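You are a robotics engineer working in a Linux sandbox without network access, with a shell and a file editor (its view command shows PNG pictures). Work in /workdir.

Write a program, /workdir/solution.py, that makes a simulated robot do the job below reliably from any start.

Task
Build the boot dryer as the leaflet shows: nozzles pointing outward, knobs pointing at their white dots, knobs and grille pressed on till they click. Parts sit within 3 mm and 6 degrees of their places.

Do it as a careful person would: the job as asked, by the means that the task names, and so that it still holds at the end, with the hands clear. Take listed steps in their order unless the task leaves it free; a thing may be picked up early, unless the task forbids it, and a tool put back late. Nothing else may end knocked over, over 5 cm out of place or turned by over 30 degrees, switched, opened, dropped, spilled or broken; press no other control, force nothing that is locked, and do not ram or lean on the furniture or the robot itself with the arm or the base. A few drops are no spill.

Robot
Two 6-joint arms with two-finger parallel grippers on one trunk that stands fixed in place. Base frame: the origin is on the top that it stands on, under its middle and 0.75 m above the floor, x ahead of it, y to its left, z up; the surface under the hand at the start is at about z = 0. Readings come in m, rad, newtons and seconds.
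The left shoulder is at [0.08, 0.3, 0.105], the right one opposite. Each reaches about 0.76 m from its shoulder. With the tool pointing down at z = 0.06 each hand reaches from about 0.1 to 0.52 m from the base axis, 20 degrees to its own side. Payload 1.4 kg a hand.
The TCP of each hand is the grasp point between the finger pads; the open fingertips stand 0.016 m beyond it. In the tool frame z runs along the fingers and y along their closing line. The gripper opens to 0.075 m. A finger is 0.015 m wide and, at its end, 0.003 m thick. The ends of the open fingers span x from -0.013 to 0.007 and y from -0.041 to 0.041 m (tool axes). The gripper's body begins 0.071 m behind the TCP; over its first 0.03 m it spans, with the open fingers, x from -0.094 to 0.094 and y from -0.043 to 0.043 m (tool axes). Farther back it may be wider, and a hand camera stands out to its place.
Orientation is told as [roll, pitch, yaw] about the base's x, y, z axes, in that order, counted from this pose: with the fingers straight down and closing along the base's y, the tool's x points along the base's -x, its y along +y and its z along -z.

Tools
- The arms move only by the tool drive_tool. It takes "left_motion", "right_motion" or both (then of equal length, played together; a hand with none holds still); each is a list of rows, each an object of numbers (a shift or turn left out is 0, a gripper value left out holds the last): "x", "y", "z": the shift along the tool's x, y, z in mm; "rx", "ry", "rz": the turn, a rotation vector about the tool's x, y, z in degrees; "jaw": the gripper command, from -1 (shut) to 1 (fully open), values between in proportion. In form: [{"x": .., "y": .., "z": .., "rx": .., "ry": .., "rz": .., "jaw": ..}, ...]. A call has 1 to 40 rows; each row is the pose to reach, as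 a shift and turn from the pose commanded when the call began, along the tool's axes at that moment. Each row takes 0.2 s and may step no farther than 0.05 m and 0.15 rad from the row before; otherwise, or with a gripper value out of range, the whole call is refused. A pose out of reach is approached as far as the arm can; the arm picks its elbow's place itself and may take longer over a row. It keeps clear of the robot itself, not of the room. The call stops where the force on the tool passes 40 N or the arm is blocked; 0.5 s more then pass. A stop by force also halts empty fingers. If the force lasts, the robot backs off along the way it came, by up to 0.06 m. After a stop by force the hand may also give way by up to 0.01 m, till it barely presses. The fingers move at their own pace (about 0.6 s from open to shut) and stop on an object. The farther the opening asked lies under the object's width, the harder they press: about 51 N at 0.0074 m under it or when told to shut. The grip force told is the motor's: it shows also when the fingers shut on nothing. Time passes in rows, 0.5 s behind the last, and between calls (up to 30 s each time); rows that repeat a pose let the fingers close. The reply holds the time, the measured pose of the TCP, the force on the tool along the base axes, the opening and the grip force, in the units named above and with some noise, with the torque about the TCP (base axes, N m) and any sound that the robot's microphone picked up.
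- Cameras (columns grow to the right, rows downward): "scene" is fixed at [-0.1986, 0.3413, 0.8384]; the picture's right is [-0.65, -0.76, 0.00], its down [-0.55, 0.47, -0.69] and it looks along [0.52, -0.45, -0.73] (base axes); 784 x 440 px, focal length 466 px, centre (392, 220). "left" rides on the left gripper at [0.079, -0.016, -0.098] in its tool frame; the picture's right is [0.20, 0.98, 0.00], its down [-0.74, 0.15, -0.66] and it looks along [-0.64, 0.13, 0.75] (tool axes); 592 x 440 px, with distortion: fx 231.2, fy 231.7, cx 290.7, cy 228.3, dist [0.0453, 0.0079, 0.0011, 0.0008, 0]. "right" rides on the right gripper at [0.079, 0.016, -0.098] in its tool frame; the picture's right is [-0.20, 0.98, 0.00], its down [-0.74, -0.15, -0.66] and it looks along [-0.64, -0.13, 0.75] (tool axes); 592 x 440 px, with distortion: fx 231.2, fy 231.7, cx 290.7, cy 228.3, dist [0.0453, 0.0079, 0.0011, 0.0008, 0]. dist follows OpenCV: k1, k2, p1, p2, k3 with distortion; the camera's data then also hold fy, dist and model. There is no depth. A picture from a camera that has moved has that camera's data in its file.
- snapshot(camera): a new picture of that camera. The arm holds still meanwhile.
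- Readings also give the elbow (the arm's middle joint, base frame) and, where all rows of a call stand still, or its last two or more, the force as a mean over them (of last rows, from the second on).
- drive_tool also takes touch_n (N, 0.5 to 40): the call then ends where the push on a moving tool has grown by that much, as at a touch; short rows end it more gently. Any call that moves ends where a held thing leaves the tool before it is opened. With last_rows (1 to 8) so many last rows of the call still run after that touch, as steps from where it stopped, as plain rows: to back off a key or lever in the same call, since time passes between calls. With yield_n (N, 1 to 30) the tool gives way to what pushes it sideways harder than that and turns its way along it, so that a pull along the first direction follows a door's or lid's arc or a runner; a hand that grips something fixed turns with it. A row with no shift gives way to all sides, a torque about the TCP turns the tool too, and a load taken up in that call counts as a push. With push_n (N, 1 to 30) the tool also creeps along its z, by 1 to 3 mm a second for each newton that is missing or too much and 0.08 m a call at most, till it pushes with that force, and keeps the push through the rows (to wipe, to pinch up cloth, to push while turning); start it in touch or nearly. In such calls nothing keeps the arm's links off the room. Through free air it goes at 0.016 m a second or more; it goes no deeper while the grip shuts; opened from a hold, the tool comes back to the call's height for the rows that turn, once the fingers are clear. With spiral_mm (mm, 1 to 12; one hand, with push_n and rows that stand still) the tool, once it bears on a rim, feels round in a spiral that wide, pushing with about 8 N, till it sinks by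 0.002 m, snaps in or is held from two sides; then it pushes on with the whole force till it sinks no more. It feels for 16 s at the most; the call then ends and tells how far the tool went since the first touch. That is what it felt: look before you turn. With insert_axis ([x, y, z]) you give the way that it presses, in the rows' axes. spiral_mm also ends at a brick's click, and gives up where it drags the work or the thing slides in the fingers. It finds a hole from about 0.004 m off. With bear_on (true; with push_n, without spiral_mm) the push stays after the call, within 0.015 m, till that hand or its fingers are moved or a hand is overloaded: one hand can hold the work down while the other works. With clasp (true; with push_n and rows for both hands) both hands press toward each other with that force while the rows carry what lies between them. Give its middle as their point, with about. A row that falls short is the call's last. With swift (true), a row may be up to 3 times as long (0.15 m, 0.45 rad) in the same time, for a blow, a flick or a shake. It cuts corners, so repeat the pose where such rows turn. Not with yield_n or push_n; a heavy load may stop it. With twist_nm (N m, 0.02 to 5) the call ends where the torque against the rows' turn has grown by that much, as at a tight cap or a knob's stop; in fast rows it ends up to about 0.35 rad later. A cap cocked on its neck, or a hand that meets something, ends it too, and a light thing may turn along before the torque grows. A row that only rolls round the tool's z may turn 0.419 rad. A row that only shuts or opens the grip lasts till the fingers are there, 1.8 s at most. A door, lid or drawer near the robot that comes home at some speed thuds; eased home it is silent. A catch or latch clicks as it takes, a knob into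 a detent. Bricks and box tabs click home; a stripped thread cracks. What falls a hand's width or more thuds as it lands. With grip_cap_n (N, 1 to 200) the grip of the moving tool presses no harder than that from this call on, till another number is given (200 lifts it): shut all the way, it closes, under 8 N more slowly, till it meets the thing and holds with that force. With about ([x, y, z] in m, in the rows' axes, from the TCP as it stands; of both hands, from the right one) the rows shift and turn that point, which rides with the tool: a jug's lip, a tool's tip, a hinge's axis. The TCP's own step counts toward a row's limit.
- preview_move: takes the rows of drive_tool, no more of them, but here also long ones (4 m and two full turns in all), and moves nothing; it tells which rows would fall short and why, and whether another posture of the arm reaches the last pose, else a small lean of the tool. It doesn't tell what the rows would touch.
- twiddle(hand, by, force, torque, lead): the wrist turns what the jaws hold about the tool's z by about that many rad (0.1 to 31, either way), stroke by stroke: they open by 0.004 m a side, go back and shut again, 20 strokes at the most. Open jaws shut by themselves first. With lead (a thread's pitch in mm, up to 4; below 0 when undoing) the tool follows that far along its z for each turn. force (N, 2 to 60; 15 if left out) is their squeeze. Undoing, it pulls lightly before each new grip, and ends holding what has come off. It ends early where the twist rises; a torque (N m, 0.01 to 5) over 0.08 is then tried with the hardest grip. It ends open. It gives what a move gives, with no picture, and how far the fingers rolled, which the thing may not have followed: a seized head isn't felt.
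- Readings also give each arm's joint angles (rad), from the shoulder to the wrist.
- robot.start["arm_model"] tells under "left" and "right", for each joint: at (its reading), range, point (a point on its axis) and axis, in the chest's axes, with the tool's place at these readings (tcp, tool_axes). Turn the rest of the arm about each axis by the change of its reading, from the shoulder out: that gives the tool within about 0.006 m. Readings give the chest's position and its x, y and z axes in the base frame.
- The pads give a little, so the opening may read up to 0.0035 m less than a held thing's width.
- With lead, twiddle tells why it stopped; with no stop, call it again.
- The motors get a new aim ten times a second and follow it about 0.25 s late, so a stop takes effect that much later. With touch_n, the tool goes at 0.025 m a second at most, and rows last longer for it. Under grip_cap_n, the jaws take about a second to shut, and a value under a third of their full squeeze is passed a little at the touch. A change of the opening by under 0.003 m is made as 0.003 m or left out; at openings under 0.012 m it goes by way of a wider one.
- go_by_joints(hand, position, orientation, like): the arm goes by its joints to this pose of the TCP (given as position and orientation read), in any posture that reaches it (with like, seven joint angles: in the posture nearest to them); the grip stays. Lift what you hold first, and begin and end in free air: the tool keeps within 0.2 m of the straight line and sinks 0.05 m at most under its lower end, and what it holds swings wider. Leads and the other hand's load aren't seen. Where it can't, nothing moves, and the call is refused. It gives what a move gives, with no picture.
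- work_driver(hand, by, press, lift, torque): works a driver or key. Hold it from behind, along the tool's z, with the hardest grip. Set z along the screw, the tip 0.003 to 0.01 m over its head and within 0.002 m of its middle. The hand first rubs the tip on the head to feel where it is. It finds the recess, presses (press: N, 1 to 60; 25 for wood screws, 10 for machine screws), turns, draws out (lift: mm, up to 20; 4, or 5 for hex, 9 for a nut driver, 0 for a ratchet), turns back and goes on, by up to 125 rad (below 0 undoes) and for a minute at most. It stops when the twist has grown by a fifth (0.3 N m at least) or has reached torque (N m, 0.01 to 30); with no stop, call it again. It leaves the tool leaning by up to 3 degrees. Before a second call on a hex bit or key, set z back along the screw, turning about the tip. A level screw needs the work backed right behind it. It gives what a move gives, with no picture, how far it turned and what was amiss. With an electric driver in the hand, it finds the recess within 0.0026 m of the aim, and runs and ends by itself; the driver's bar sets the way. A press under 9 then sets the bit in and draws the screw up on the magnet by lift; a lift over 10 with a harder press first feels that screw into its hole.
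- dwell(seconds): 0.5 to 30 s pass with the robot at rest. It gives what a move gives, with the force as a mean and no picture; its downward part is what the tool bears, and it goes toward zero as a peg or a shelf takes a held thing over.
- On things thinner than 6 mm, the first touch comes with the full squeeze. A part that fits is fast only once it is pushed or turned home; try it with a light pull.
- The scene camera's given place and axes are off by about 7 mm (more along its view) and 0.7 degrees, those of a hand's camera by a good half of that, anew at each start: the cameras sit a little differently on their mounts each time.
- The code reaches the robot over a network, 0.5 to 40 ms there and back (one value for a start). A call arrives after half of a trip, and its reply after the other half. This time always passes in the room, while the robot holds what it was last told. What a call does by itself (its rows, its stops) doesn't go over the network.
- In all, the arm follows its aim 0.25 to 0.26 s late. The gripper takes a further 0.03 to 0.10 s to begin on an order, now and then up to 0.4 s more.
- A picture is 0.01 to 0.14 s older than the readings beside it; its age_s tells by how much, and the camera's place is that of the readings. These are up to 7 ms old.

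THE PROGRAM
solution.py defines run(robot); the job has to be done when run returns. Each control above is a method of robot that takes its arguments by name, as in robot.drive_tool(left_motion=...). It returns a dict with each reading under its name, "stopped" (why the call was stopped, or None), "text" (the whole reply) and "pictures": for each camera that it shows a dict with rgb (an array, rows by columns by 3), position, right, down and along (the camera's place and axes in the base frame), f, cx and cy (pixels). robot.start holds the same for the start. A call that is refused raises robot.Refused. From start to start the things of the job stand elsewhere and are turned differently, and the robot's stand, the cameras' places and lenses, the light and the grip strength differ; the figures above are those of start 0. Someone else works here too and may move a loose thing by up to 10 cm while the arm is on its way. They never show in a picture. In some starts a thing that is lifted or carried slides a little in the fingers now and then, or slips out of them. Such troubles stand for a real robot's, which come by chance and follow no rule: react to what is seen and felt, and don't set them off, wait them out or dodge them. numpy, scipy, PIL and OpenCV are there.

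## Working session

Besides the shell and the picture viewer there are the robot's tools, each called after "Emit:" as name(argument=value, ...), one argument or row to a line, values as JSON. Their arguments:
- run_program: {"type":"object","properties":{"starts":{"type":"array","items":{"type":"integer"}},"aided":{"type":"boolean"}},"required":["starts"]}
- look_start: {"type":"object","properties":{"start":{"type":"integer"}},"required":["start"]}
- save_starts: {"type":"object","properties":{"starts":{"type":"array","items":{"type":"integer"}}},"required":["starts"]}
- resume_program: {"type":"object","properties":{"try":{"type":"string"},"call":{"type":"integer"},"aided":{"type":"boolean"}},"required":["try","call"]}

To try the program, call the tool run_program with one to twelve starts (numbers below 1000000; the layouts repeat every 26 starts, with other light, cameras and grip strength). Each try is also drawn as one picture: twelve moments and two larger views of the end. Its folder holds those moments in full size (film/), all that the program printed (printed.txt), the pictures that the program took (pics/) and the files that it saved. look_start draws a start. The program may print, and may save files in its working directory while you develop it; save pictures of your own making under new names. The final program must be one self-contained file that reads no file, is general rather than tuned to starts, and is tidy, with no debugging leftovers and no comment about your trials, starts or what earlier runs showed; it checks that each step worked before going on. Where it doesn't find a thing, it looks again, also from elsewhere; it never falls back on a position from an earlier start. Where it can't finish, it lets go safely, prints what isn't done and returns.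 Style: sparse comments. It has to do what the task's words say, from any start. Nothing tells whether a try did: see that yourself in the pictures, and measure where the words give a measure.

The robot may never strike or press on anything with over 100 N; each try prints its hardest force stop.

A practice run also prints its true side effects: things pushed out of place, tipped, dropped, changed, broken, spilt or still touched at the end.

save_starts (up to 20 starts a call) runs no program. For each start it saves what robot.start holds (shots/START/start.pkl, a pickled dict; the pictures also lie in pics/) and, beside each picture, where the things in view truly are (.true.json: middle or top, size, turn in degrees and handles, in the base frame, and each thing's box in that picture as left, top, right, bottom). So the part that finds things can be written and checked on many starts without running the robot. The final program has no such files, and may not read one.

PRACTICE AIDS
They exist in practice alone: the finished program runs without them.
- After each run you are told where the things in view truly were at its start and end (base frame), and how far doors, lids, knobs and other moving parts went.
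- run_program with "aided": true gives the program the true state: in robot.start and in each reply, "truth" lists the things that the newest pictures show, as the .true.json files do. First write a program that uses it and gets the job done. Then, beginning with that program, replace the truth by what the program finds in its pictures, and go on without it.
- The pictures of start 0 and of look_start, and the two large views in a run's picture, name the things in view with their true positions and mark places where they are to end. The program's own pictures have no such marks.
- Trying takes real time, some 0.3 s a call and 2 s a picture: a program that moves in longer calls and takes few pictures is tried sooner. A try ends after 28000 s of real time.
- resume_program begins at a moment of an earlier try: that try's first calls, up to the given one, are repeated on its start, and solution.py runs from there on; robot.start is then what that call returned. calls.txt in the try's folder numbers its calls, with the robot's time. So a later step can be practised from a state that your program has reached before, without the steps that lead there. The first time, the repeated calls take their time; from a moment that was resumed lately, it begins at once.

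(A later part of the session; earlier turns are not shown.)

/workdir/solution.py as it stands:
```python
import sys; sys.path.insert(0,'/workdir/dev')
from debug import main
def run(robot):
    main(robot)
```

```bash
cd /workdir; cat src/65_scene.py src/70_finding.py
```

```text
# ---------------------------------------------------------------- planning

PARKED = np.array([0, -0.7, 1.75, 1.15, 0, 0])
LOOK_HEIGHT = 0.13


def backed_off(tools, by, level=False):
    """Tool poses drawn back, half way between straight up and along the fingers, or else nearly level."""
    away = np.cross(Z, tools[..., :3, 1]) + 0.1 * Z if level else unit(Z - tools[..., :3, 2])
    return shift(away * np.asarray(by)[..., None]) @ tools


def overlook(tools, level=False):
    return backed_off(tools, np.maximum(1.05 * (LOOK_HEIGHT - tools[..., 2, 3]), 0.06), level)


def raised(tools, rise):
    return shift(rise * Z) @ tools


@dataclass
class Move:
    """One carry of a part: the arm, its grip, and the pose to reach, on the table or in the dryer's frame."""
    score: float
    part: Part
    hand: str
    hold: Hold
    grip: np.ndarray
    target: np.ndarray
    place: Place = None
    held: np.ndarray = None


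def best_of(moves):
    return max((move for move in moves if move and move.score > 0), key=lambda move: move.score, default=None)


def merit(hold, take, give):
    """Favours room at both ends and upright fingers."""
    least = np.minimum(take, give)
    return np.where(least > 0.002, 0.06 + least.clip(None, 0.015) + 0.2 * (take + give) - hold.cost, -1)


class Planner:
    """Knows what stands where, and chooses grips that have room both at the start and at the goal."""

    def __init__(self, calibration, arms):
        self.calibration, self.arms = calibration, arms
        self.parts, self.room, self.leaflet = [], {}, None
        self.banned = {hand: [] for hand in arms}
        self.keep_off, self.swivel = KEEP_OFF, False
        self.rng = np.random.default_rng(0)

    def blocks(self, hand, without=(), other_parked=True):
        """Everything but the table and the dryer."""
        other = next(arm for arm in self.arms.values() if arm.hand != hand)
        frames = self.calibration.frames(other.hand, PARKED if other_parked else other.q)
        centres, radii = Space(self.calibration, other.hand, [], OPEN).balls(frames)
        blocks = [slab(centre - r, centre + r, r) for centre, r in zip(centres, radii) if r > 0.01]
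        return sum([part.blocks for part in self.parts if part not in without] + list(self.room.values()), blocks)

    def space(self, hand, gap, part=None, held=None):
        """The free space of a hand that holds part at pose held in the tool frame, or nothing."""
        probes = np.zeros((0, 3)) if held is None else apply(held, part.kind.shape.probes())
        blocks = self.blocks(hand, [part], False) + DRYER.blocks_at(self.calibration.dryer) + [TABLE]
        return Space(self.calibration, hand, blocks, gap, probes)

    def rate(self, hand, hold, gap, blocks, floor, tools, wanted, lifts, level=False):
        """The least room, among blocks and to the joints' limits, as each wanted tool pose is raised or left."""
        arm, balls = self.arms[hand], hand_balls(hand, gap)
        wanted = wanted & ((tools[..., 2, :3] @ balls[:, :3].T - balls[:, 3]).min(-1) + tools[..., 2, 3] > floor + 0.001)
        for tool in self.banned[hand]:
            wanted &= norm(((tools - tool) * [1, 1, 1, 15]).reshape(wanted.shape + (-1,))) > 0.3
        tools, score = tools[wanted], np.full(wanted.shape, -1.0)
        postures = [arm.joints(raised(tools, lift)) for lift in lifts]
        room = np.min([(joint_room(hand, q) - 0.035) / 6 for q in postures], 0)
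        room[room < -0.002] = -1
        ways_out = [backed_off(tools, 0.025, level), backed_off(tools, 0.045, level), overlook(tools, level)]
        for away in ways_out + [raised(tools, 0.04)] * (floor == 0):
            postures.append(arm.joints(away))
            way = (self.calibration.tool(hand, postures[-1]) - tools)[:, :3, 3]
            slips_off = (np.abs((way * tools[:, :3, 1]).sum(1)) < (gap - hold.width) / 2 - 0.003) | (way[:, 2] > hold.depth)
            meant = (away - tools)[:, :3, 3]
            room[~(slips_off & ((way * meant).sum(1) > 0.4 * norm(meant) ** 2))] = -1
        space = Space(self.calibration, hand, blocks, gap, keep_off=self.keep_off)
        for q in postures:
            live = room > -0.005
            room[live] = np.minimum(room[live], space.clearance(q[live]))
        score[wanted] = room
        return score

    def rate_on_table(self, hand, hold, tools, wanted, *without):
        blocks = self.blocks(hand, without) + DRYER.blocks_at(self.calibration.dryer)
        return self.rate(hand, hold, hold.opening, blocks, 0, tools, wanted & (tools[..., 2, 2] < -0.4), [0])

    def rate_on_dryer(self, hand, hold, tools, wanted, place, *without, levels=(False, True)):
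        dryer, depth = self.calibration.dryer, (place.entry - place.seat) * MM
        blocks = self.blocks(hand, [*without, place.below and place.below.part])
        blocks += [block for block in DRYER.blocks_at(dryer)[2:] if norm((block[0] - dryer @ place.pose())[:2, 3]) > MM]
        wanted = wanted & (tools[..., 2, 0] < 0.3) & (tools[..., 2, 2] < 0.2)
        lifts = [0] if place.part else [0, depth, depth + 0.016]
        return np.max([self.rate(hand, hold, hold.parting, blocks, DECK * MM, tools, wanted, lifts, level)
                       for level in levels if place.kind.swivels or not level], 0)

    def room_at(self, move, tool, place, levels=(False, True)):
        if place:
            return self.rate_on_dryer(move.hand, move.hold, tool[None], True, place, move.part, levels=levels)[0]
        return self.rate_on_table(move.hand, move.hold, tool[None], True, move.part)[0]

    def leaves_level(self, move, tool):
        """Whether the hand had better come to and leave a seated nozzle on the level."""
        place = move.part.place
        if not place or not place.kind.swivels:
            return False
        return self.room_at(move, tool, place, [False]) < min(0.006, self.room_at(move, tool, place, [True]))

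    def retarget(self, move):
        """Turns the goal to the nearest yaw that will do and has room for the grip as it really is."""
        kind = move.part.kind
        angles = wrap(np.linspace(0, 2 * np.pi, 36 if kind.swivels else kind.turns, endpoint=False))
        tools = self.calibration.dryer @ move.target @ turn(2, angles) @ inv(move.held)
        room = self.rate_on_dryer(move.hand, move.hold, tools, True, move.place, move.part)
        if room.max() < -0.003:
            raise Failed(f'the {kind.name} has shifted too far in the fingers')
        enough = 0.001 if kind.swivels else 0.008
        move.target = move.target @ turn(2, angles[np.argmax(room.clip(None, enough) - 0.002 * np.abs(angles))])

    def rate_take(self, hand, hold, part, *without):
        return self.rate_on_table(hand, hold, part.pose @ hold.grips, hold.allowed, part, *without)

    def rate_give(self, hand, hold, place):
        """Scores of the grips at a place, each for the best of the yaws that will do, and those yaws."""
        swivel = self.swivel and place.kind.swivels
        tools = self.calibration.dryer @ place.pose() @ hold.grips
        score = self.rate_on_dryer(hand, hold, tools, hold.allowed | swivel, place)
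        steps = np.arange(-17, 19) if swivel else np.arange(0, 36, 36 // place.kind.turns)
        rolled = np.array([np.roll(score, -k, 0) for k in steps])
        if swivel:
            rolled = rolled.clip(None, 0.015) * (1 - np.abs(steps) / 24)[:, None, None]
        return np.where(hold.allowed, rolled.max(0), -1), steps[rolled.argmax(0)] * 10 * DEG

    def direct(self, parts, places):
        """Pairs the parts with the places; gives the easiest move of the best pairing, or None."""
        moves = {}
        for hand, hold in itertools.product(self.arms, places[0].kind.holds):
            takes = {part: self.rate_take(hand, hold, part) for part in parts}
            for place in places if any(take.max() > 0 for take in takes.values()) else ():
                give, yaws = self.rate_give(hand, hold, place)
                for part, take in takes.items():
                    score = merit(hold, take, give)
                    k = np.unravel_index(score.argmax(), score.shape)
                    move = Move(score[k], part, hand, hold, hold.grips[k], place.pose() @ turn(2, yaws[k]), place)
                    moves[part, place] = best_of([move, moves.get((part, place))])
        orders = itertools.permutations(places + [None] * (len(parts) - len(places)))
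        pairings = [list(filter(None, map(moves.get, zip(parts, order)))) for order in orders]
        return best_of(max(pairings, key=lambda pairing: sum(move.score for move in pairing)))

    def reseat(self, place):
        """The move that turns a part on its seat the farthest toward its proper yaw."""
        dryer, part, moves = self.calibration.dryer, place.part, []
        off = wrap(heading(dryer @ place.pose()) - heading(part.pose), 2 * np.pi / place.kind.turns)
        start = inv(dryer) @ standing(*(dryer @ place.pose())[:2, 3], heading(part.pose), place.seat * MM)
        for hand, hold in itertools.product(self.arms, place.kind.holds):
            score = self.rate_on_dryer(hand, hold, dryer @ start @ hold.grips, True, place, part)
            least = np.where(hold.allowed, score, -1)
            for k in range(1, int(abs(off) / DEG / 10) + 2):
                least = np.minimum(least, np.roll(score, -k * int(np.sign(off)), 0))
                best = merit(hold, least, least)
                target = start @ turn(2, np.clip(off, -10 * k * DEG, 10 * k * DEG))
                moves.append(Move(best.max() * k, part, hand, hold, hold.grips[best == best.max()][0], target, place))
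        return best_of(moves)

    def free_spots(self, part, count):
        """Upright poses on the table with room all round."""
        size = np.abs(part.kind.shape.corners[:, :2]).max()
        spots = self.rng.uniform(self.bounds[0] + [0.1, 0.07, 0.012], self.bounds[1] - [0.1, 0.07, -0.012], (4000, 3))
        blocks = self.blocks('left', [part]) + STAND + DRYER.blocks_at(self.calibration.dryer)
        spots = spots[distance(blocks, spots, 0.1) > size + 0.025][:count]
        return shift(spots * [1, 1, 0]) @ turn(2, self.rng.uniform(-np.pi, np.pi, len(spots)))

    def at_spots(self, hand, hold, score, spots, part):
        """For each spot the best of some grips that have this score elsewhere, and the room at both ends."""
        best = np.where(hold.standing, merit(hold, score, score), -1).ravel()
        good = np.flatnonzero(best > 0)
        if not len(good) or not len(spots):
            return np.full(len(spots), -1.0), spots
        good = good[np.argsort(self.rng.uniform(0, 0.01, len(good)) - best[good])[:12]]
        grips = hold.grips.reshape(-1, 4, 4)[good]
        there = self.rate_on_table(hand, hold, spots[:, None] @ grips, True, part)
        both = np.minimum(there, score.ravel()[good]) + 0.1 * there
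        return both.max(1), grips[both.argmax(1)]

    def relay(self, part, places, spots=None):
        """The best move of a part to a free spot from which it can go straight to one of the places, if any."""
        options = list(itertools.product(self.arms, part.kind.holds))
        takes = [self.rate_take(hand, hold, part) for hand, hold in options]
        if np.max(takes) < 0.002:
            return None
        spots = self.free_spots(part, 600) if spots is None else spots
        gives = [np.max([self.rate_give(hand, hold, place)[0] for place in places], 0) for hand, hold in options]
        onward = np.max([self.at_spots(*option, give, spots, part)[0] for option, give in zip(options, gives)], 0)
        spots, onward, moves = spots[onward > 0.007], onward[onward > 0.007], []
        for (hand, hold), take in zip(options, takes) if len(spots) else ():
            score, grips = self.at_spots(hand, hold, take, spots, part)
            way = norm(spots[:, :3, 3] - part.pose[:3, 3])
            score = np.where(score > 0.002, np.minimum(score, onward) + 0.3 * (score + onward) + 0.01 * (1.5 - way), -1)
            moves.append(Move(score.max(), part, hand, hold, grips[score.argmax()], spots[score.argmax()]))
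        return best_of(moves)

    def unblock(self, part, places):
        """The best move of a neighbour that keeps the fingers from a part; places are all those still open."""
        near = [other for other in self.parts
                if other is not part and not other.place and norm((other.pose - part.pose)[:3, 3]) < 0.17]
        options = list(itertools.product(self.arms, part.kind.holds))

        def room(*group):
            return max(self.rate_take(*option, part, *group).max() for option in options)

        groups = [*itertools.combinations(near, 1), *itertools.combinations(near, 2)] if room() < 0.004 else []
        for other in (other for group in groups if room(*group) > 0.004 for other in group):
            spots = self.free_spots(other, 800)
            spots = spots[norm(spots[:, :3, 3] - part.pose[:3, 3]) > 0.18]
            move = self.relay(other, [place for place in places if place.kind is other.kind], spots)
            if move:
                return move
        return None

    def options(self, places, later):
        """Moves toward filling these places, the simplest first; None where a way is shut."""
        for place in places:
            if place.part:
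                yield self.reseat(place)
        places = [place for place in places if not place.part]
        for kind in dict.fromkeys(place.kind for place in places):
            parts = [part for part in self.parts if part.kind is kind and not part.place]
            free = [place for place in places if place.kind is kind]
            if kind.swivels:
                self.swivel = False
                free = [min(free, key=lambda place: sum((self.rate_give(hand, kind.holds[0], place)[0] > 0).sum()
                                                        for hand in self.arms))]
            for self.swivel in (False, True)[:1 + kind.swivels]:
                yield self.direct(parts, free)
                yield best_of(self.relay(part, free) for part in parts)
            self.swivel = True
            yield best_of(self.unblock(part, later) for part in parts)

    def choose(self, places, later):
        for self.keep_off in (KEEP_OFF, KEEP_OFF - 0.005, KEEP_OFF - 0.012):
            for move in filter(None, self.options(places, later)):
                return move
        return None


# ---------------------------------------------------------------- finding things

CELL = 0.005
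FLOOR = grid(np.arange(-0.1, 0.9, CELL), np.arange(-1, 0.9, CELL), [0.0])[:, :, 0]


def worth(colour):
    """What each label tells about a point being inside a thing of this colour."""
    table = np.zeros(len(LABEL), np.float32)
    table[[LABEL['wood'], LABEL[colour]]] = -2, 1
    return table


def table_bounds(views):
    """The lowest and the highest corner of the table top."""
    wood = np.any([view.lookup(view.labels, FLOOR, LABEL['unseen']) == LABEL['wood'] for view in views], 0)
    cells = FLOOR[cv2.morphologyEx(wood.astype(np.uint8), cv2.MORPH_OPEN, np.ones((7, 7))) > 0]
    if len(cells) < 2000:
        raise Failed('the table is not in sight')
    return np.percentile(cells, [0.1, 99.9], 0)


def likeliest(views, colour, points, places, bias=0):
    """Of many places (x, y, yaw) of a big thing, the one where its points show its colour best."""
    poses = shift(places * [1, 1, 0]) @ turn(2, places[:, 2])
    points = apply(poses, points)
    score = sum(worth(colour)[view.lookup(view.labels, points, LABEL['unseen'])].mean(1) for view in views)
    return poses[np.argmax(score / len(views) + bias)]


def dryer_by_colour(view, guess, doubt):
    steps = np.linspace(-1, 1, 31) * min(3 * doubt, 0.25)
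    places = grid(steps, steps, np.arange(-5, 6) * min(7 * DEG, doubt)).reshape(-1, 3)
    deck = grid(np.linspace(-110, 110, 6), np.linspace(-125, 125, 6), [DECK]).reshape(-1, 3) * MM
    bias = -0.03 * (norm(places[:, :2]) / doubt) ** 2
    return likeliest([view], 'black', deck, places + [*guess[:2, 3], heading(guess)], bias)


def find_leaflet(views, dryer):
    """The leaflet stands at the front of the bright patch behind the dryer where no wood shows."""
    x, y = dryer[:2, 3]
    places = grid(x + np.arange(0.1, 0.36, 0.008), y + np.arange(-0.25, 0.25, 0.01), np.arange(-2, 3) * 4 * DEG)
    places = places.reshape(-1, 3)
    face = apply(LEAFLET.blocks[0][0], grid([-1], np.linspace(-0.97, 0.97, 11), [-0.97, -0.8, -0.5]).reshape(-1, 3)
                 * LEAFLET.blocks[0][1])
    pose = likeliest(views, 'white', face, places, -2 * places[:, 0])
    sights = [(view, inv(view.pose), [(DRYER, inv(view.pose) @ dryer)]) for view in views]
    return fit(LEAFLET, pose, spread_of([0.015, 0.015, 0.001], 0.003, 0.05), sights, (14, 10, 6, 4, 3))


class Evidence:
    """For each colour, how well the pictures agree that a point over the table is in an unknown thing."""

    LEVEL = 0.01

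    def __init__(self, views, bounds, known):
        """known lists the shape, the pose and the colours of things that are accounted for."""
        self.low = bounds[0] + [0, 0, self.LEVEL / 2]
        axes = [np.arange(a, b, CELL) for a, b in zip(*bounds[:, :2])] + [np.arange(self.low[2], 0.1, self.LEVEL)]
        self.points = grid(*axes)
        self.votes = np.zeros((len(LABEL),) + self.points.shape[:3], np.float32)
        for view in views:
            labels = view.labels.copy()
            for shape, pose, colours in known:
                outline = np.zeros_like(labels)
                view.paint(outline, shape, inv(view.pose) @ pose, 1)
                outline = cv2.dilate(outline, np.ones((5, 5), np.uint8)) > 0
                labels[outline & np.isin(labels, [LABEL[colour] for colour in colours])] = LABEL['unseen']
            weight = 1 / (0.5 + (norm(self.points[:, :, :1] - view.pose[:3, 3]) / 0.35) ** 2)
            seen = view.lookup(labels, self.points, LABEL['unseen'])
            for label, votes in enumerate(self.votes[:-1]):
                votes += weight * (seen == label)

    def peaks(self, kind, rests, count, blocks):
        """The best few poses for a part in any of its rests: its colour within it and free air round it."""
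        total = self.votes.sum(0) + 0.3
        coloured = np.tensordot(worth(kind.colour), self.votes, 1) / total
        empty = np.minimum((4 * self.votes[LABEL['wood']] + 0.3) / total - 1, 0)
        nx, ny, nz = total.shape
        poses = [turn(2, yaw) @ rest for rest in rests for yaw in kind.yaws(rest)]
        scores = np.zeros((len(poses), nx, ny), np.float32)
        for volume, probes in ((coloured, kind.inside), (empty, kind.around)):
            volume = np.pad(volume, ((24, 24), (24, 24), (0, 0)), 'edge')
            for score, pose in zip(scores, poses):
                cells = np.rint(apply(pose, probes) / [CELL, CELL, self.LEVEL] + [24, 24, -0.5]).astype(int)
                cells = cells[(cells[:, 2] >= 0) & (cells[:, 2] < nz)]
                for i, j, k in cells:
                    score += volume[i:i + nx, j:j + ny, k] / len(cells)
        floor, found = self.points[:, :, 0], []
        best = np.where(distance(blocks, floor) > 0.012, scores.max(0), -3)
        for _ in range(count):
            i, j = np.unravel_index(best.argmax(), best.shape)
            found.append((best[i, j], shift(floor[i, j] * [1, 1, 0]) @ poses[scores[:, i, j].argmax()]))
            best[norm(floor - floor[i, j]) < 0.035] = -3
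        return found


def shown_share(view, shape, T, blockers):
    """The share of a shape's edges that nothing hides and that lie in the picture."""
    eye = inv(T)[:3, 3]
    points, _, _, shown = shape.edges(eye)
    return len(visible_edges(view, shape, T, blockers)[0]) / (1 + (~shape.hides(eye, points[shown])).sum())


def confirm(shape, poses, views, others):
    """The best of some poses, fitted to the pictures that show it largest, and the share of edges that match."""
    middle, sights = apply(poses[0], shape.middle[None]), []
    for view in sorted(views, key=lambda view: norm(middle[0] - view.pose[:3, 3]) / view.focal[0]):
        if len(sights) < 4 and view.lookup(view.free, middle, 0)[0]:
            blockers = [(other, inv(view.pose) @ there) for other, there in others]
            if shown_share(view, shape, inv(view.pose) @ poses[0], blockers) > 0.35:
                sights.append((view, inv(view.pose), blockers))
    if not sights:
        return poses[0], 0
    trials = [[fit(shape, pose, on_table(pose, 0.004, 0.15), [sight], (6, 4, 3, 2)) for sight in sights] for pose in poses]
    fits = max(trials, key=lambda fits: sum(found.hits for found in fits))
    twist = np.average([to_twist(inv(fits[0].pose) @ found.pose) for found in fits], 0,
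                       [found.hits * found.share ** 2 + 1e-6 for found in fits])
    return fits[0].pose @ from_twist(twist), np.mean(sorted(found.share for found in fits)[-2:])


def on_table(pose, position, yaw):
    """The spread of a thing that may have slid and turned on the table."""
    A = adjoint(inv(pose) @ shift(pose[:3, 3]))
    return A @ spread_of([position, position, 0.0012], 0.003, yaw) @ A.T
```

```bash
cd /workdir; cat src/80_survey.py
```

```text
# ---------------------------------------------------------------- looking round

class Surveyor(Planner):
    """Moves the arms through free space and keeps the picture of the room up to date."""

    def __init__(self, robot):
        calibration = Calibration()
        super().__init__(calibration, {hand: Arm(robot, hand, calibration) for hand in SHOULDER})
        self.robot = robot
        self.views, self.latest, self.lost_at = [], {}, None

    def go(self, arm, goal, gap=None, part=None, held=None):
        """Takes the hand through free air to a posture."""
        if np.isnan(goal).any():
            raise Failed('a pose is out of reach')
        for _ in range(2):
            if arm.adrift:
                arm.anchor()
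            for via in self.space(arm.hand, max(arm.gap, gap or 0), part, held).route(arm.q, goal):
                stopped = arm.follow([via], gap=gap)
                if part:
                    self.feel(arm, part)
                if stopped or np.abs(arm.q - via).max() > 0.04:
                    arm.adrift = True
                    break
            else:
                return
        raise Failed('the arm was held up')

    def feel(self, arm, part):
        """Makes sure that a part is still between the fingers."""
        if arm.gap < 0.002:
            self.lose(part, arm.tool[:3, 3])
            raise Failed(f'the {part.kind.name} slipped out of the fingers')

    def lose(self, part, near):
        self.parts.remove(part)
        self.lost_at = near * [1, 1, 0]
        if part.place:
            part.place.part, part.place.done = None, False

    def park(self, arm):
        if np.abs(arm.q - PARKED).max() > 0.05:
            self.go(arm, PARKED)

    def make_way(self, arm):
        for other in self.arms.values():
            if other is not arm:
                self.park(other)

    def look(self, camera):
        view = View(camera, self.robot.snapshot(camera=camera)['pictures'][camera])
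        if camera in self.arms:
            arm, T = self.arms[camera], inv(self.calibration.mount(camera))
            view.q, view.way = solve_joints(SHOULDER[camera], view.read @ inv(MOUNT[camera])), arm.way.copy()
            view.paint(view.free, PALM, T, 0)
            for side, finger in FINGERS.items():
                view.paint(view.free, finger, T @ shift(side * arm.gap / 2 * Y), 0)
            view.free = cv2.erode(view.free, np.ones((7, 7) if camera in self.latest else (25, 25), np.uint8))
        view.pose = self.calibration.camera(view)[0]
        self.latest[camera] = view
        return view

    def in_the_way(self, view, *without):
        return [(part.kind.shape, inv(view.pose) @ part.pose) for part in self.parts if part not in without]

    def sight(self, view, blockers=()):
        """Fits the dryer to a picture and learns from it; tells whether it was there."""
        calibration = self.calibration
        T, J, jitter = calibration.expect(view, calibration.dryer, True)
        spread = J @ calibration.cov @ J.T + jitter
        doubt = np.sqrt(spread.diagonal()[:3].max())
        guesses = [(T, spread)]
        if doubt > 0.012 and view.camera != 'scene':
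            dark = inv(view.pose) @ dryer_by_colour(view, calibration.dryer, doubt)
            guesses = [(dark, spread_of([0.01, 0.01, 0.015], 0.04, 0.06))] + guesses * int(doubt < 0.04)
        best = max((search_fit(DRYER, view, *guess, self.rng, blockers) for guess in guesses), key=lambda f: f.hits)
        if best.share < 0.38 or best.count < 100:
            return False
        calibration.add(view, best.pose, best.information)
        view.pose = calibration.camera(view)[0]
        return True

    def lookouts(self, arm, places, yaws, tilts):
        """The postures with good room among those that point the fingers like this."""
        q = arm.joints(pointing(places, yaws, tilts))
        q = q[joint_room(arm.hand, q) > 0.06]
        return q[self.space(arm.hand, OPEN).clearance(q) > 0.024]

    def calibrate(self, arm, count=8):
        """Looks at the dryer from the postures that teach the most about the arm."""
        calibration, n = self.calibration, 2500
        self.make_way(arm)
        seen = 0
        for attempt in range(2 * count):
            centre = calibration.dryer[:3, 3]
            places = centre + self.rng.uniform([-0.2, -0.25, 0.135], [0.06, 0.25, 0.26], (n, 3))
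            toward = centre + 0.08 * X - places
            yaws = np.arctan2(toward[:, 1], toward[:, 0]) + self.rng.uniform(-0.6, 0.6, n)
            q = self.lookouts(arm, places, yaws, self.rng.uniform(0, 40 * DEG, n))
            x, y, depth = (inv(calibration.tool(arm.hand, q) @ MOUNT[arm.hand]) @ [*centre[:2], 0.05, 1]).T[:3]
            good = (np.abs(x / depth) < 0.5) & (np.abs(y / depth + 0.275) < 0.275)
            if not good.any():
                break
            gain = (depth - 2 * np.abs(x) + self.rng.normal(0, 0.03 * attempt, len(x)))[good]
            if seen:
                gain = [calibration.doubt(arm.hand, posture) for posture in q[good][:120]]
            self.go(arm, q[good][np.argmax(gain)], OPEN)
            view = self.look(arm.hand)
            if self.sight(view):
                self.views.append(view)
                self.guard_leaflet()
                seen += 1
                if seen == count:
                    return
        if seen < count - 3:
            raise Failed('the dryer is not in sight')

    def guard_leaflet(self):
        """Until the leaflet is found, keeps clear of wherever it might stand."""
        if self.leaflet is None:
            behind = standing(self.calibration.dryer[0, 3] + 0.15, 0) @ turn(1, 20 * DEG)
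            T, half, corner = slab([0, -0.6, 0], [0.3, 0.6, 0.31])
            self.room['leaflet'] = [(behind @ T, half, corner)]

    def fence(self, views):
        """Walls rise behind and to the right of the table; other things stand beyond its left edge."""
        self.bounds = (_, right, _), (back, left, _) = table_bounds(views)
        self.room['walls'] = [slab([-1, -2, 0], [2, right, 1]), slab([back, -2, 0], [2, 2, 1]),
                              slab([0.1, left + 0.03, 0], [2, 2, 0.27])]

    def prepare(self):
        self.fence([View('scene', self.robot.start['pictures']['scene'])])
        self.room['unknown'] = [slab([-1, -1, 0], [1, 1, 0.1])]
        self.guard_leaflet()
        for arm in self.arms.values():
            arm.follow([arm.q - [0, 0.25, 0, 0, 0, 0]])
        for arm in self.arms.values():
            self.park(arm)
        for hand in ('right', 'left'):
            self.calibrate(self.arms[hand])
        self.park(self.arms['left'])
        scene = self.look('scene')
        if self.sight(scene):
            self.views.append(scene)
        for view in self.views:
            view.pose = self.calibration.camera(view)[0]
        found = find_leaflet(self.views, self.calibration.dryer)
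        if found.share > 0.15:
            self.leaflet = found.pose
            self.room['leaflet'] = LEAFLET.blocks_at(found.pose)

    def coverage(self, view, pose, cells):
        """How well a camera at this pose would show each cell."""
        view = copy.copy(view)
        view.pose, eye = pose, pose[:3, 3]
        away = norm(cells - eye)
        shown = view.lookup(view.free, cells, 0) * np.clip(1.7 - away / 0.35, 0.3 * (eye[2] > 0.5), 1) * eye[2] / away
        for shape, T in [(DRYER, self.calibration.dryer)] + [(LEAFLET, self.leaflet)] * (self.leaflet is not None):
            back = inv(T)
            shown[shown > 0] *= ~shape.hides(apply(back, eye[None])[0], apply(back, cells[shown > 0]))
        return shown

    def look_round(self, count, near=None, doubtful=()):
        """Adds the pictures that show most of what the others don't: near a point, or of doubtful cells."""
        cells = FLOOR[::4, ::4].reshape(-1, 3)
        cells = cells[((cells > self.bounds[0]) & (cells < self.bounds[1]))[:, :2].all(1) & (distance(STAND, cells) > 0.02)]
        need = np.clip(0.7 + 8 * cells[:, 0], 0.1, 1) if near is None else 0.01 + np.exp(-(norm(cells - near) / 0.15) ** 2)
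        for view in self.views:
            need *= 1 - 0.7 * self.coverage(view, view.pose, cells + 0.008 * Z)
        if len(doubtful):
            cells, need = np.r_[cells, doubtful[::12]], np.r_[need, np.full(len(doubtful[::12]), need.max() / 2)]
        cells = cells + 0.008 * Z
        options, n = [], 1200
        for hand, arm in self.arms.items():
            swing = self.rng.uniform(-2.3, 2.3, n)
            places = SHOULDER[hand][:3, 3] + self.rng.uniform(0.15, 0.5, (n, 1)) * turn(2, swing)[:, :3, 0]
            places[:, 2] = self.rng.uniform(0.14, 0.26, n)
            for q in self.lookouts(arm, places, swing + self.rng.uniform(-1.5, 1.5, n), self.rng.uniform(-0.3, 0.4, n))[:120]:
                pose = self.calibration.tool(hand, q) @ self.calibration.mount(hand)
                options.append((hand, q, self.coverage(self.latest[hand], pose, cells)))
        chosen = []
        for _ in range(min(count, len(options))):
            chosen.append(options.pop(np.argmax([shown @ need for _, _, shown in options])))
            need *= 1 - 0.7 * chosen[-1][2]
        for hand, q, _ in sorted(chosen, key=lambda option: (option[0], option[1][0])):
            try:
                self.make_way(self.arms[hand])
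                self.go(self.arms[hand], q, OPEN)
            except Failed:
                continue
            self.views.append(self.look(hand))

    def missing(self):
        kinds = [place.kind for step in leaflet_steps() for place in step]
        for part in self.parts:
            kinds.remove(part.kind)
        return kinds

    def detect(self, fallen=False):
        """Adds the missing parts that the pictures show; gives the cells that they leave in doubt."""
        fixed = [(DRYER, self.calibration.dryer, ['black'])]
        blocks = DRYER.blocks_at(self.calibration.dryer) + self.room['walls']
        blocks += [(T, half + 0.016, corner) for T, half, corner in STAND]
        if self.leaflet is not None:
            fixed.append((LEAFLET, self.leaflet, ['white', 'black']))
            T, half, corner = slab([0, -0.2, 0], [0.4, 0.2, 1])
            blocks.append((self.leaflet @ T, half, corner))
        known = fixed + [(part.kind.shape, part.pose, [part.kind.colour]) for part in self.parts]
        evidence, others = Evidence(self.views, self.bounds, known), [thing[:2] for thing in known]
        missing, offers = self.missing(), []
        for kind in dict.fromkeys(missing):
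            for rest in kind.rests if fallen else kind.rests[:1]:
                for score, pose in evidence.peaks(kind, [rest], missing.count(kind) + 2, blocks):
                    if score > 0.05:
                        pose, share = confirm(kind.shape, [pose], self.views, others)
                        offers.append((score + 2 * share, Part(kind, pose)))
        for merit, part in sorted(offers, key=lambda offer: -offer[0]):
            taken = [block for other in self.parts for block in other.blocks]
            if merit > 0.9 and part.kind in self.missing() and distance(taken, apply(part.pose, part.kind.inside)).min() > 0:
                if part.kind.turns < 36 and lean(part.pose) < 0.3:
                    part.pose = confirm(part.kind.shape, part.kind.spun(part.pose), self.views, others)[0]
                self.parts.append(part)
        floor = evidence.points[:, :, 0] * [1, 1, 0]
        blocks += [block for part in self.parts for block in part.blocks]
        return floor[(evidence.votes[LABEL['wood'], :, :, 0] < 0.1) & (distance(blocks, floor) > 0.015)]

    def search(self):
        """Looks until all parts are found, keeping the hands above any that aren't."""
        near, self.lost_at = self.lost_at, None
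        self.room['unknown'] = [slab([-1, -1, 0], [1, 1, 0.1])]
        try:
            self.look_round(*((10,) if near is None else (2, near)))
            for attempt in range(5):
                doubtful = self.detect(near is not None or attempt > 2)
                if not self.missing() or attempt == 4:
                    break
                self.look_round(3, near if attempt < 1 else None, doubtful)
        finally:
            self.views = []
            del self.room['unknown']
```

```bash
cd /workdir; cat src/90_builder.py; cat dev/debug.py dev/sub.py build.py
```

```text
# ---------------------------------------------------------------- building

SEATED = spread_of([0.0015, 0.0015, 0.002], 0.015, 0.05)


def upright(pose, point):
    """A pose set straight about one of its points."""
    return standing(*apply(pose, point[None])[0, :2], heading(pose), apply(pose, point[None])[0, 2]) @ shift(-point)


class Builder(Surveyor):
    def __init__(self, robot):
        super().__init__(robot)
        self.steps = leaflet_steps()

    def measure(self, view, part, spread, any_yaw=False):
        """A part's pose as a picture shows it, or None."""
        shape, back = part.kind.shape, inv(view.pose)
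        blockers = self.in_the_way(view, part) + [(DRYER, back @ self.calibration.dryer)]
        found = search_fit(shape, view, back @ part.pose, spread, self.rng, blockers)
        for T in part.kind.spun(found.pose)[1:] if any_yaw else ():
            other = fit(shape, T, 4 * spread, [(view, np.eye(4), blockers)], (6, 4, 3, 2, 2))
            found = other if other.hits > 1.08 * found.hits else found
        pose = view.pose @ found.pose
        return pose if found.share > 0.3 and found.count > 12 and self.wood_share(view, part, pose) < 0.4 else None

    @staticmethod
    def wood_share(view, part, pose):
        return np.mean(view.lookup(view.labels, apply(pose, part.kind.inside), LABEL['unseen']) == LABEL['wood'])

    def review(self, view, target):
        """Brings the loose parts round a target up to date, and notes any that have gone."""
        for part in [part for part in self.parts if not part.place and part is not target]:
            T = inv(view.pose) @ part.pose
            if norm(T[:3, 3]) < 0.45 and shown_share(view, part.kind.shape, T, self.in_the_way(view, part)) > 0.7:
                if self.wood_share(view, part, part.pose) > 0.9:
                    self.lose(part, part.pose[:3, 3])
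                elif norm((part.pose - target.pose)[:3, 3]) < 0.13:
                    pose = self.measure(view, part, on_table(part.pose, 0.003, 0.05))
                    part.pose = part.pose if pose is None else pose

    def measure_held(self, view, move):
        """Finds how the part lies in the fingers, where it may have slid or swung round the pinch."""
        mount, shape = inv(self.calibration.mount(move.hand)), move.part.kind.shape
        A = adjoint(inv(move.held) @ shift(move.hold.pad))
        best = None
        for scale in (1, 4):
            spread = A @ np.diag(np.array([1.5 * scale, 0.6, 1.5 * scale, 8, 30 * scale, 8]) * MM) ** 2 @ A.T
            spread += spread_of(0, 0, 0.02)
            found = search_fit(shape, view, mount @ move.held, spread, self.rng)
            best = found if best is None or found.hits > 1.15 * best.hits else best
        if best.share > 0.25:
            move.held = inv(mount) @ best.pose
        return best.share > 0.25

    def ban(self, arm, tool, why):
        self.banned[arm.hand].append(tool)
        raise Failed(why)

    def approach(self, arm, move):
        """Brings the open fingers round the part; tells whether the plan still holds for what is seen."""
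        part, hold, planned = move.part, move.hold, move.part.pose
        level = self.leaves_level(move, planned @ move.grip)
        lookout = overlook(planned @ move.grip, level)
        self.go(arm, arm.joints(lookout), hold.parting if part.place else hold.opening)
        for close in (False, True):
            view = self.look(arm.hand)
            if part.place:
                self.sight(view, self.in_the_way(view))
            spread = SEATED if part.place else on_table(part.pose, 0.002 if close else 0.005, 0.06)
            pose = self.measure(view, part, spread, any_yaw=not close and not part.place)
            if pose is None:
                self.lose(part, part.pose[:3, 3])
                arm.line_to(lookout)
                return False
            part.pose = upright(pose, hold.point) if part.place else pose
            tool = part.pose @ move.grip
            if not close:
                self.review(view, part)
                if self.lost_at is not None or norm(to_twist(inv(planned) @ pose)[3:]) > 12 * DEG:
                    return False
                if self.room_at(move, tool, part.place, [level]) < -0.001:
                    return False
                if not arm.reaches([backed_off(tool, 0.03, level), backed_off(tool, 0.01, level), tool]):
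                    self.ban(arm, tool, 'the hand would come too near the robot')
                arm.line_to(backed_off(tool, 0.037, level))
        arm.line_to(backed_off(tool, 0.019, level))
        arm.settle(backed_off(tool, 0.017, level), hold.pad, 0.0015, 2)
        arm.line_to(backed_off(tool, 0.002, level), 0.008)
        arm.settle(tool, hold.pad, 0.001, 3)
        if norm(arm.miss(tool, hold.pad)) > 0.004:
            arm.adrift = True
            arm.line_to(backed_off(arm.tool, 0.055, level))
            self.ban(arm, tool, 'the fingers did not get round the part')
        return True

    def grasp(self, arm, move):
        part, hold = move.part, move.hold
        move.held = inv(arm.tool) @ part.pose
        move.held[1, 3] -= apply(move.held, hold.point[None])[0, 1]
        arm.jaws(0)
        if not -0.005 < arm.gap - hold.width < 0.003 or arm.gap < 0.002:
            move.held = None
            arm.jaws(hold.opening)
            arm.line_to(overlook(arm.tool, self.leaves_level(move, arm.tool)))
            raise Failed(f'the grip on the {part.kind.name} missed')

    def lift(self, arm, move):
        arm.line_to(raised(arm.tool, 0.04))
        self.feel(arm, move.part)
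        self.measure_held(self.look(arm.hand), move)

    def let_go(self, arm, move):
        move.part.pose = arm.tool @ move.held
        level = self.leaves_level(move, arm.tool)
        arm.jaws(move.hold.parting)
        move.held = None
        arm.line_to(backed_off(arm.tool, 0.055, level))
        return self.look(arm.hand)

    def put_down(self, arm, move):
        part = move.part
        self.go(arm, arm.joints(raised(move.target, 0.04) @ inv(move.held)), None, part, move.held)
        self.measure_held(self.look(arm.hand), move)
        tool = move.target @ inv(move.held)
        arm.line_to(raised(tool, 0.004))
        arm.settle(raised(tool, 0.002), move.held[:3, 3], 0.002, 2)
        self.feel(arm, part)
        arm.press(move.held[:3, 3], 4)
        pose = self.measure(self.let_go(arm, move), part, on_table(move.target, 0.004, 0.06) + spread_of(0.001, 0.02, 0))
        if pose is None:
            self.lose(part, move.target[:3, 3])
        else:
            part.pose = standing(*pose[:2, 3], heading(pose))

    def put_away(self, arm, move):
        """Sets down a part that could not be brought where it was meant to go."""
        spots = self.free_spots(move.part, 1500)
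        room = self.rate_on_table(arm.hand, move.hold, spots @ inv(move.held), True, move.part)
        if room.max() < 0:
            raise Failed(f'there is no room to set down the {move.part.kind.name}')
        move.target = spots[np.argmax(room.clip(None, 0.015) - 0.01 * norm(spots[:, :3, 3] - arm.tool[:3, 3]))]
        self.put_down(arm, move)

    def goal(self, view, move):
        """The part's seat, as this picture shows the dryer and the stack that it goes on."""
        below = move.place.below
        self.sight(view, self.in_the_way(view))
        goal = self.calibration.dryer @ move.target
        if below and below.kind in (TUBE, EXTENSION):
            pose = self.measure(view, below.part, spread_of([0.0012, 0.0012, 0.001], 0.006, 0.001))
            if pose is not None:
                goal[:3, 3] = apply(pose, (move.place.seat - below.seat) * MM * Z[None])[0]
        return goal

    def line_up(self, arm, move):
        """Brings the part's foot to just over its place; gives the tool's pose for any height of the foot."""
        place, part = move.place, move.part
        goal = self.calibration.dryer @ move.target

        def tool(height):
            return raised(goal, (height - place.seat) * MM) @ inv(move.held)

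        arm.line_to(tool(place.entry + 10))
        for _ in range(3):
            self.feel(arm, part)
            view = self.look(arm.hand)
            self.measure_held(view, move)
            part.pose = arm.tool @ move.held
            goal = self.goal(view, move)
            off = to_twist(inv(arm.tool @ move.held) @ goal)
            if norm(off[:2]) < 0.004 and norm(off[3:]) < 3 * DEG:
                break
            if self.room_at(move, tool(place.seat), place) < -0.003:
                raise Failed(f'the {part.kind.name} has shifted too far in the fingers')
            arm.line_to(tool(place.entry + 10))
        arm.line_to(tool(place.entry + 5), 0.006)
        arm.settle(tool(place.entry + 4), move.held[:3, 3], 0.0008, 3)
        arm.settle(tool(place.entry + 2.5), move.held[:3, 3], 0.0005, 4)
        return tool

    def slide_on(self, arm, move, tool, feel_round):
        """Lowers the part on to its seat and presses it home; tells whether it got there."""
        place, foot = move.place, move.held[:3, 3]

        def height():
            return place.seat - arm.miss(tool(place.seat), foot)[2] / MM

        arm.line_to(tool(max(place.entry - 7, place.seat)), 0.003)
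        if height() > place.entry - 3:
            arm.press(foot, 8)
        if height() > place.entry - 3 and feel_round:
            arm.drive([arm.aim] * 2, push_n=8, spiral_mm=4, insert_axis=(-arm.read[2, :3]).tolist())
        if height() > place.entry - 3 and place.kind.push < 20:
            return False
        return self.push_home(arm, move, tool(place.seat))

    @staticmethod
    def push_home(arm, move, seated):
        foot, push = move.held[:3, 3], move.part.kind.push
        arm.line_to(seated, 0.005)
        if push > 20:
            return any('click' in arm.press(foot, force) for force in (15, 25, 34)) or arm.miss(seated, foot)[2] > -MM
        arm.press(foot, push)
        return arm.miss(seated, foot)[2] > -0.003

    def put_on(self, arm, move):
        place, part = move.place, move.part
        self.retarget(move)
        seated = self.calibration.dryer @ move.target @ inv(move.held)
        over = raised(seated, (place.entry - place.seat + 16) * MM)
        self.go(arm, arm.joints(over), None, part, move.held)
        if not arm.reaches([raised(seated, 0.02), seated]):
            self.ban(arm, seated, 'the hand would come too near the robot')
        for attempt in range(4):
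            tool = self.line_up(arm, move)
            home = self.slide_on(arm, move, tool, attempt > 0)
            self.feel(arm, part)
            if home:
                break
            arm.line_to(raised(arm.tool, tool(place.entry + 14)[2, 3] - arm.tool[2, 3]), 0.006)
            if arm.adrift:
                arm.anchor()
        else:
            self.ban(arm, seated, f'the {part.kind.name} does not go on')
        part.place, place.part = place, part

    def turn_on_seat(self, arm, move):
        """Turns a seated part about its own axis to the yaw wanted, and presses it home again."""
        goal = standing(*move.part.pose[:2, 3], heading(self.calibration.dryer @ move.target), move.place.seat * MM)
        for _ in range(3):
            off = wrap(heading(goal) - heading(arm.tool @ move.held))
            if abs(off) < 1.5 * DEG:
                break
            for angle in np.linspace(-off, 0, 2 + int(abs(off) / 0.3))[1:]:
                arm.line_to(goal @ turn(2, angle) @ inv(move.held), 0.008)
            view = self.look(arm.hand)
            self.measure_held(view, move)
            move.part.pose = arm.tool @ move.held
            self.sight(view, self.in_the_way(view))
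        self.push_home(arm, move, goal @ inv(move.held))

    def inspect(self, view, move):
        """Notes how a part that has been let go sits on its place."""
        self.sight(view, self.in_the_way(view))
        part, place = move.part, move.place
        part.pose = self.calibration.dryer @ move.target
        pose = self.measure(view, part, SEATED)
        part.pose = part.pose if pose is None else pose
        place.tries += 1
        off = wrap(heading(part.pose) - heading(self.calibration.dryer @ place.pose()), 2 * np.pi / part.kind.turns)
        place.done = not part.kind.swivels or abs(off) < 3 * DEG

    def carry(self, move):
        arm = self.arms[move.hand]
        self.make_way(arm)
        if not self.approach(arm, move):
            return
        self.grasp(arm, move)
        if move.part.place:
            self.turn_on_seat(arm, move)
        else:
            try:
                self.lift(arm, move)
                if not move.place:
                    return self.put_down(arm, move)
                self.put_on(arm, move)
            except Failed:
                if move.held is not None and move.part in self.parts:
                    self.put_away(arm, move)
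                raise
        self.inspect(self.let_go(arm, move), move)

    def open_places(self):
        return [place for step in self.steps for place in step if not place.done]

    def build(self):
        self.prepare()
        self.search()
        for step in self.steps:
            problem = None
            for _ in range(8 + 4 * len(step)):
                places = [place for place in step if not place.done]
                if not places:
                    break
                try:
                    if self.lost_at is not None:
                        self.search()
                    move = self.choose(places, self.open_places())
                    if move:
                        self.carry(move)
                        continue
                except Failed as failure:
                    problem = failure
                    continue
                raise Failed(f'no {places[0].kind.name} is to be had')
            else:
                raise problem or Failed('it takes too many tries')


def run(robot):
    builder = Builder(robot)
    try:
        builder.build()
    except Failed as failure:
        print('Stopped because', failure)
    for arm in builder.arms.values():
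        builder.park(arm)
    for place in builder.open_places():
        print('Not fitted:', place.kind.name)
import sys; sys.path.insert(0,'/workdir/dev')
import core, pickle, time, traceback, re, os
from core import *
np.set_printoptions(precision=1,suppress=True,linewidth=170)
LOG=[]; MOVES=[]; T0=time.time(); OUT=[]; S=[]; EVENTS=[]
def mm(T): return (to_twist(T)/np.repeat([MM,DEG],3)).round(1)
def now(): return max(a.reply['t'] for a in S[0].arms.values()) if S else 0
def say(*a):
    OUT.append(' '.join(str(x) for x in a))
    with open('debug.txt','a') as f: f.write(OUT[-1]+'\n')
def event(x): EVENTS.append(f'{now():.0f}:{x}'); say('!!',EVENTS[-1])
def hook(cls,name,after=None,before=None):
    raw=cls.__dict__[name] if isinstance(cls,type) else None
    f=getattr(cls,name)
    def g(*a,**k):
        if before: before(*a,**k)
        r=f(*a,**k)
        if after: after(r,*a,**k)
        return r
    setattr(cls,name,staticmethod(g) if isinstance(raw,staticmethod) else g)
LAST={'fits':[]}
hook(core,'fit',lambda r,shape,*a,**k: LAST['fits'].append(r))
hook(Surveyor,'__init__',lambda r,s,*a: S.append(s))
def _look(v,s,camera):
    v.n=len(LOG); v.notes=[]; os.makedirs('v',exist_ok=True); cv2.imwrite(f'v/{v.n}.png',np.dstack([v.rgb,v.free*255]),[cv2.IMWRITE_PNG_COMPRESSION,1])
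    LOG.append(dict(camera=camera,focal=v.focal,centre=v.centre,dist=v.dist,read=v.read,pose=v.pose,q=v.q,way=v.way,gap=s.arms[camera].gap if camera in s.arms else 0,mount=s.calibration.mount(camera) if camera in s.arms else None,notes=v.notes,t=now(),used=False))
hook(Surveyor,'look',_look)
def best(): return max(LAST['fits'],key=lambda f:f.hits)
def _sight0(s,v,*a,**k): LAST['fits']=[]; LAST['T']=inv(v.pose)@s.calibration.dryer
def _sight(r,s,v,*a,**k):
    if not LAST['fits']: return
    f=best(); say('    sight',v.n,v.camera,r,mm(inv(LAST['T'])@f.pose),round(f.share,2),f.count); v.notes.append(('dryer',f.pose,'sight',f.share))
hook(Surveyor,'sight',_sight,_sight0)
def _m0(s,v,part,*a,**k): LAST['fits']=[]; LAST['P']=part.pose
def _m(r,s,v,part,*a,**k):
    f=best(); who=sys._getframe(2).f_code.co_name
    say('    measure',v.n,who,part.kind.name,'NONE' if r is None else mm(inv(LAST['P'])@r),round(f.share,2),f.count); v.notes.append((part.kind.name,f.pose if r is None else inv(v.pose)@r,who,f.share))
    if r is None and who!='review': event(f'unseen {part.kind.name} in {who} #{v.n}')
hook(Builder,'measure',_m,_m0)
def _h0(s,v,m,*a,**k): LAST['fits']=[]; LAST['H']=m.held
def _h(r,s,v,m,*a,**k):
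    f=best(); d=mm(inv(LAST['H'])@m.held); say('    held',v.n,r,d,round(f.share,2),f.count); v.notes.append((m.part.kind.name,inv(LOG[v.n]['mount'])@m.held,'held',f.share))
    if not r or norm(d[:3])>3 or norm(d[3:5])>4: event(f'held {m.part.kind.name} #{v.n} {r} {d}')
hook(Builder,'measure_held',_h,_h0)
def _drive(r,arm,poses,gap=None,**o):
    p=arm.reply; MOVES.append(dict(hand=arm.hand,t=p['t'],q=arm.q.copy(),aim=poses[-1],way=arm.way.copy(),F=p[arm.hand+'_wrist_force'],M=p[arm.hand+'_ft_torque'],n=len(poses),gap=arm.gap,o=o,adrift=arm.adrift,stopped=p['stopped'],who=sys._getframe(3).f_code.co_name,tool=arm.tool))
    if p['stopped']: event('STOP '+p['stopped'][:100])
    extra=[l for l in p['text'].split('\n') if not re.match(r'(t|left|right|chest|stops so)[^:]*:',l)]
    if extra and extra!=LAST.get('extra'): say('      text',extra)
    LAST['extra']=extra
hook(Arm,'drive',_drive)
hook(Arm,'settle',lambda r,arm,tool,point,*a,**k: say('      settle',r,arm.miss(tool,point)*1000,mm(inv(tool)@arm.tool)[3:]))
def _p0(arm,point,force): LAST['pt']=apply(arm.tool,point[None])[0]
hook(Arm,'press',lambda r,arm,point,force: say('      press',force,(apply(arm.tool,point[None])[0]-LAST['pt'])*1000,'z',round(apply(arm.tool,point[None])[0,2]*1000,1),'F',MOVES[-2]['F'],'click' in r),_p0)
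def _carry0(s,m):
    say(f"{now():.0f}s CARRY {m.part.kind.name} {m.hand} {'reseat' if m.part.place else 'place' if m.place else 'relay'} from {(m.part.pose[:2,3]*1000).round()} to {(m.target[:2,3]*1000).round()} yaw {heading(m.target)/DEG:.0f} tilt {np.sign(-m.grip[2,0])*(180-lean(m.grip)/DEG):.0f} w {m.hold.width*1000:.0f} score {m.score*1000:.0f} keep {s.keep_off*1000:.0f} wall {time.time()-T0:.0f}")
hook(Builder,'carry',None,_carry0)
hook(Builder,'approach',lambda r,s,arm,m: None if r else event('replan '+m.part.kind.name))
hook(Builder,'grasp',lambda r,s,arm,m: say('    grasp gap',round((arm.gap-m.hold.width)*1000,1),'force',arm.reply[arm.hand+'_finger_force']))
def _slide(r,s,arm,m,tool,*a):
    say('    slide',r,'miss',arm.miss(tool(m.place.seat),m.held[:3,3])*1000)
    if not r: event('jam '+m.part.kind.name)
hook(Builder,'slide_on',_slide)
def _insp(r,s,v,m):
    d=mm(inv(s.calibration.dryer@m.place.pose())@m.part.pose); d[5]=wrap(d[5],360/m.part.kind.turns) if m.part.kind.turns<36 else 0
    say('    inspect',m.part.kind.name,mm(inv(s.calibration.dryer@m.target)@m.part.pose),'done',m.place.done)
hook(Builder,'inspect',_insp)
hook(Surveyor,'lose',lambda r,s,part,near: event('lose '+part.kind.name+' in '+sys._getframe(2).f_code.co_name))
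hook(Surveyor,'detect',lambda r,s,*a,**k: say(f'{now():.0f}s detect: missing',[k.name for k in s.missing()],'doubtful',len(r),[(p.kind.name,(p.pose[:2,3]*1000).round().tolist(),round(lean(p.pose)/DEG)) for p in s.parts if not p.place]))
_init=Failed.__init__
def _failed(self,*a): _init(self,*a); event('FAILED '+str(a[0])+' in '+sys._getframe(2).f_code.co_name)
Failed.__init__=_failed
def save(s):
    vs=[dict(e,final=s.calibration.camera(SimpleNamespace(**e))[0]) for e in LOG]
    pickle.dump(dict(views=vs,x=s.calibration.x,cov=s.calibration.cov,leaflet=s.leaflet,bounds=getattr(s,'bounds',None),room=s.room,moves=MOVES,parts=[(p.kind.name,p.pose,p.place is not None) for p in s.parts]),open('log.pkl','wb'))
def main(robot):
    try: core.run(robot)
    except Exception: say(traceback.format_exc()); print(traceback.format_exc()[-500:])
    print(len(LOG),'pictures',round(time.time()-T0),'s wall;',len(EVENTS),'events:',' | '.join(EVENTS)[:500])
    save(S[0])
def sub(f,a,b,n=1):
    f='/workdir/src/'+f if '/' not in f else f
    import glob; f=glob.glob(f+'*')[0]
    s=open(f).read(); assert s.count(a)>=1,(f,a); assert n==0 or s.count(a)==n,(f,a,s.count(a)); open(f,'w').write(s.replace(a,b))
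import glob,sys
s=''.join(open(f).read() for f in sorted(glob.glob('/workdir/src/*.py')))
open('/workdir/dev/core.py','w').write(s)
if len(sys.argv)>1 and sys.argv[1]=='final': open('/workdir/solution.py','w').write(s)
print(len(s.splitlines()),'lines')
```

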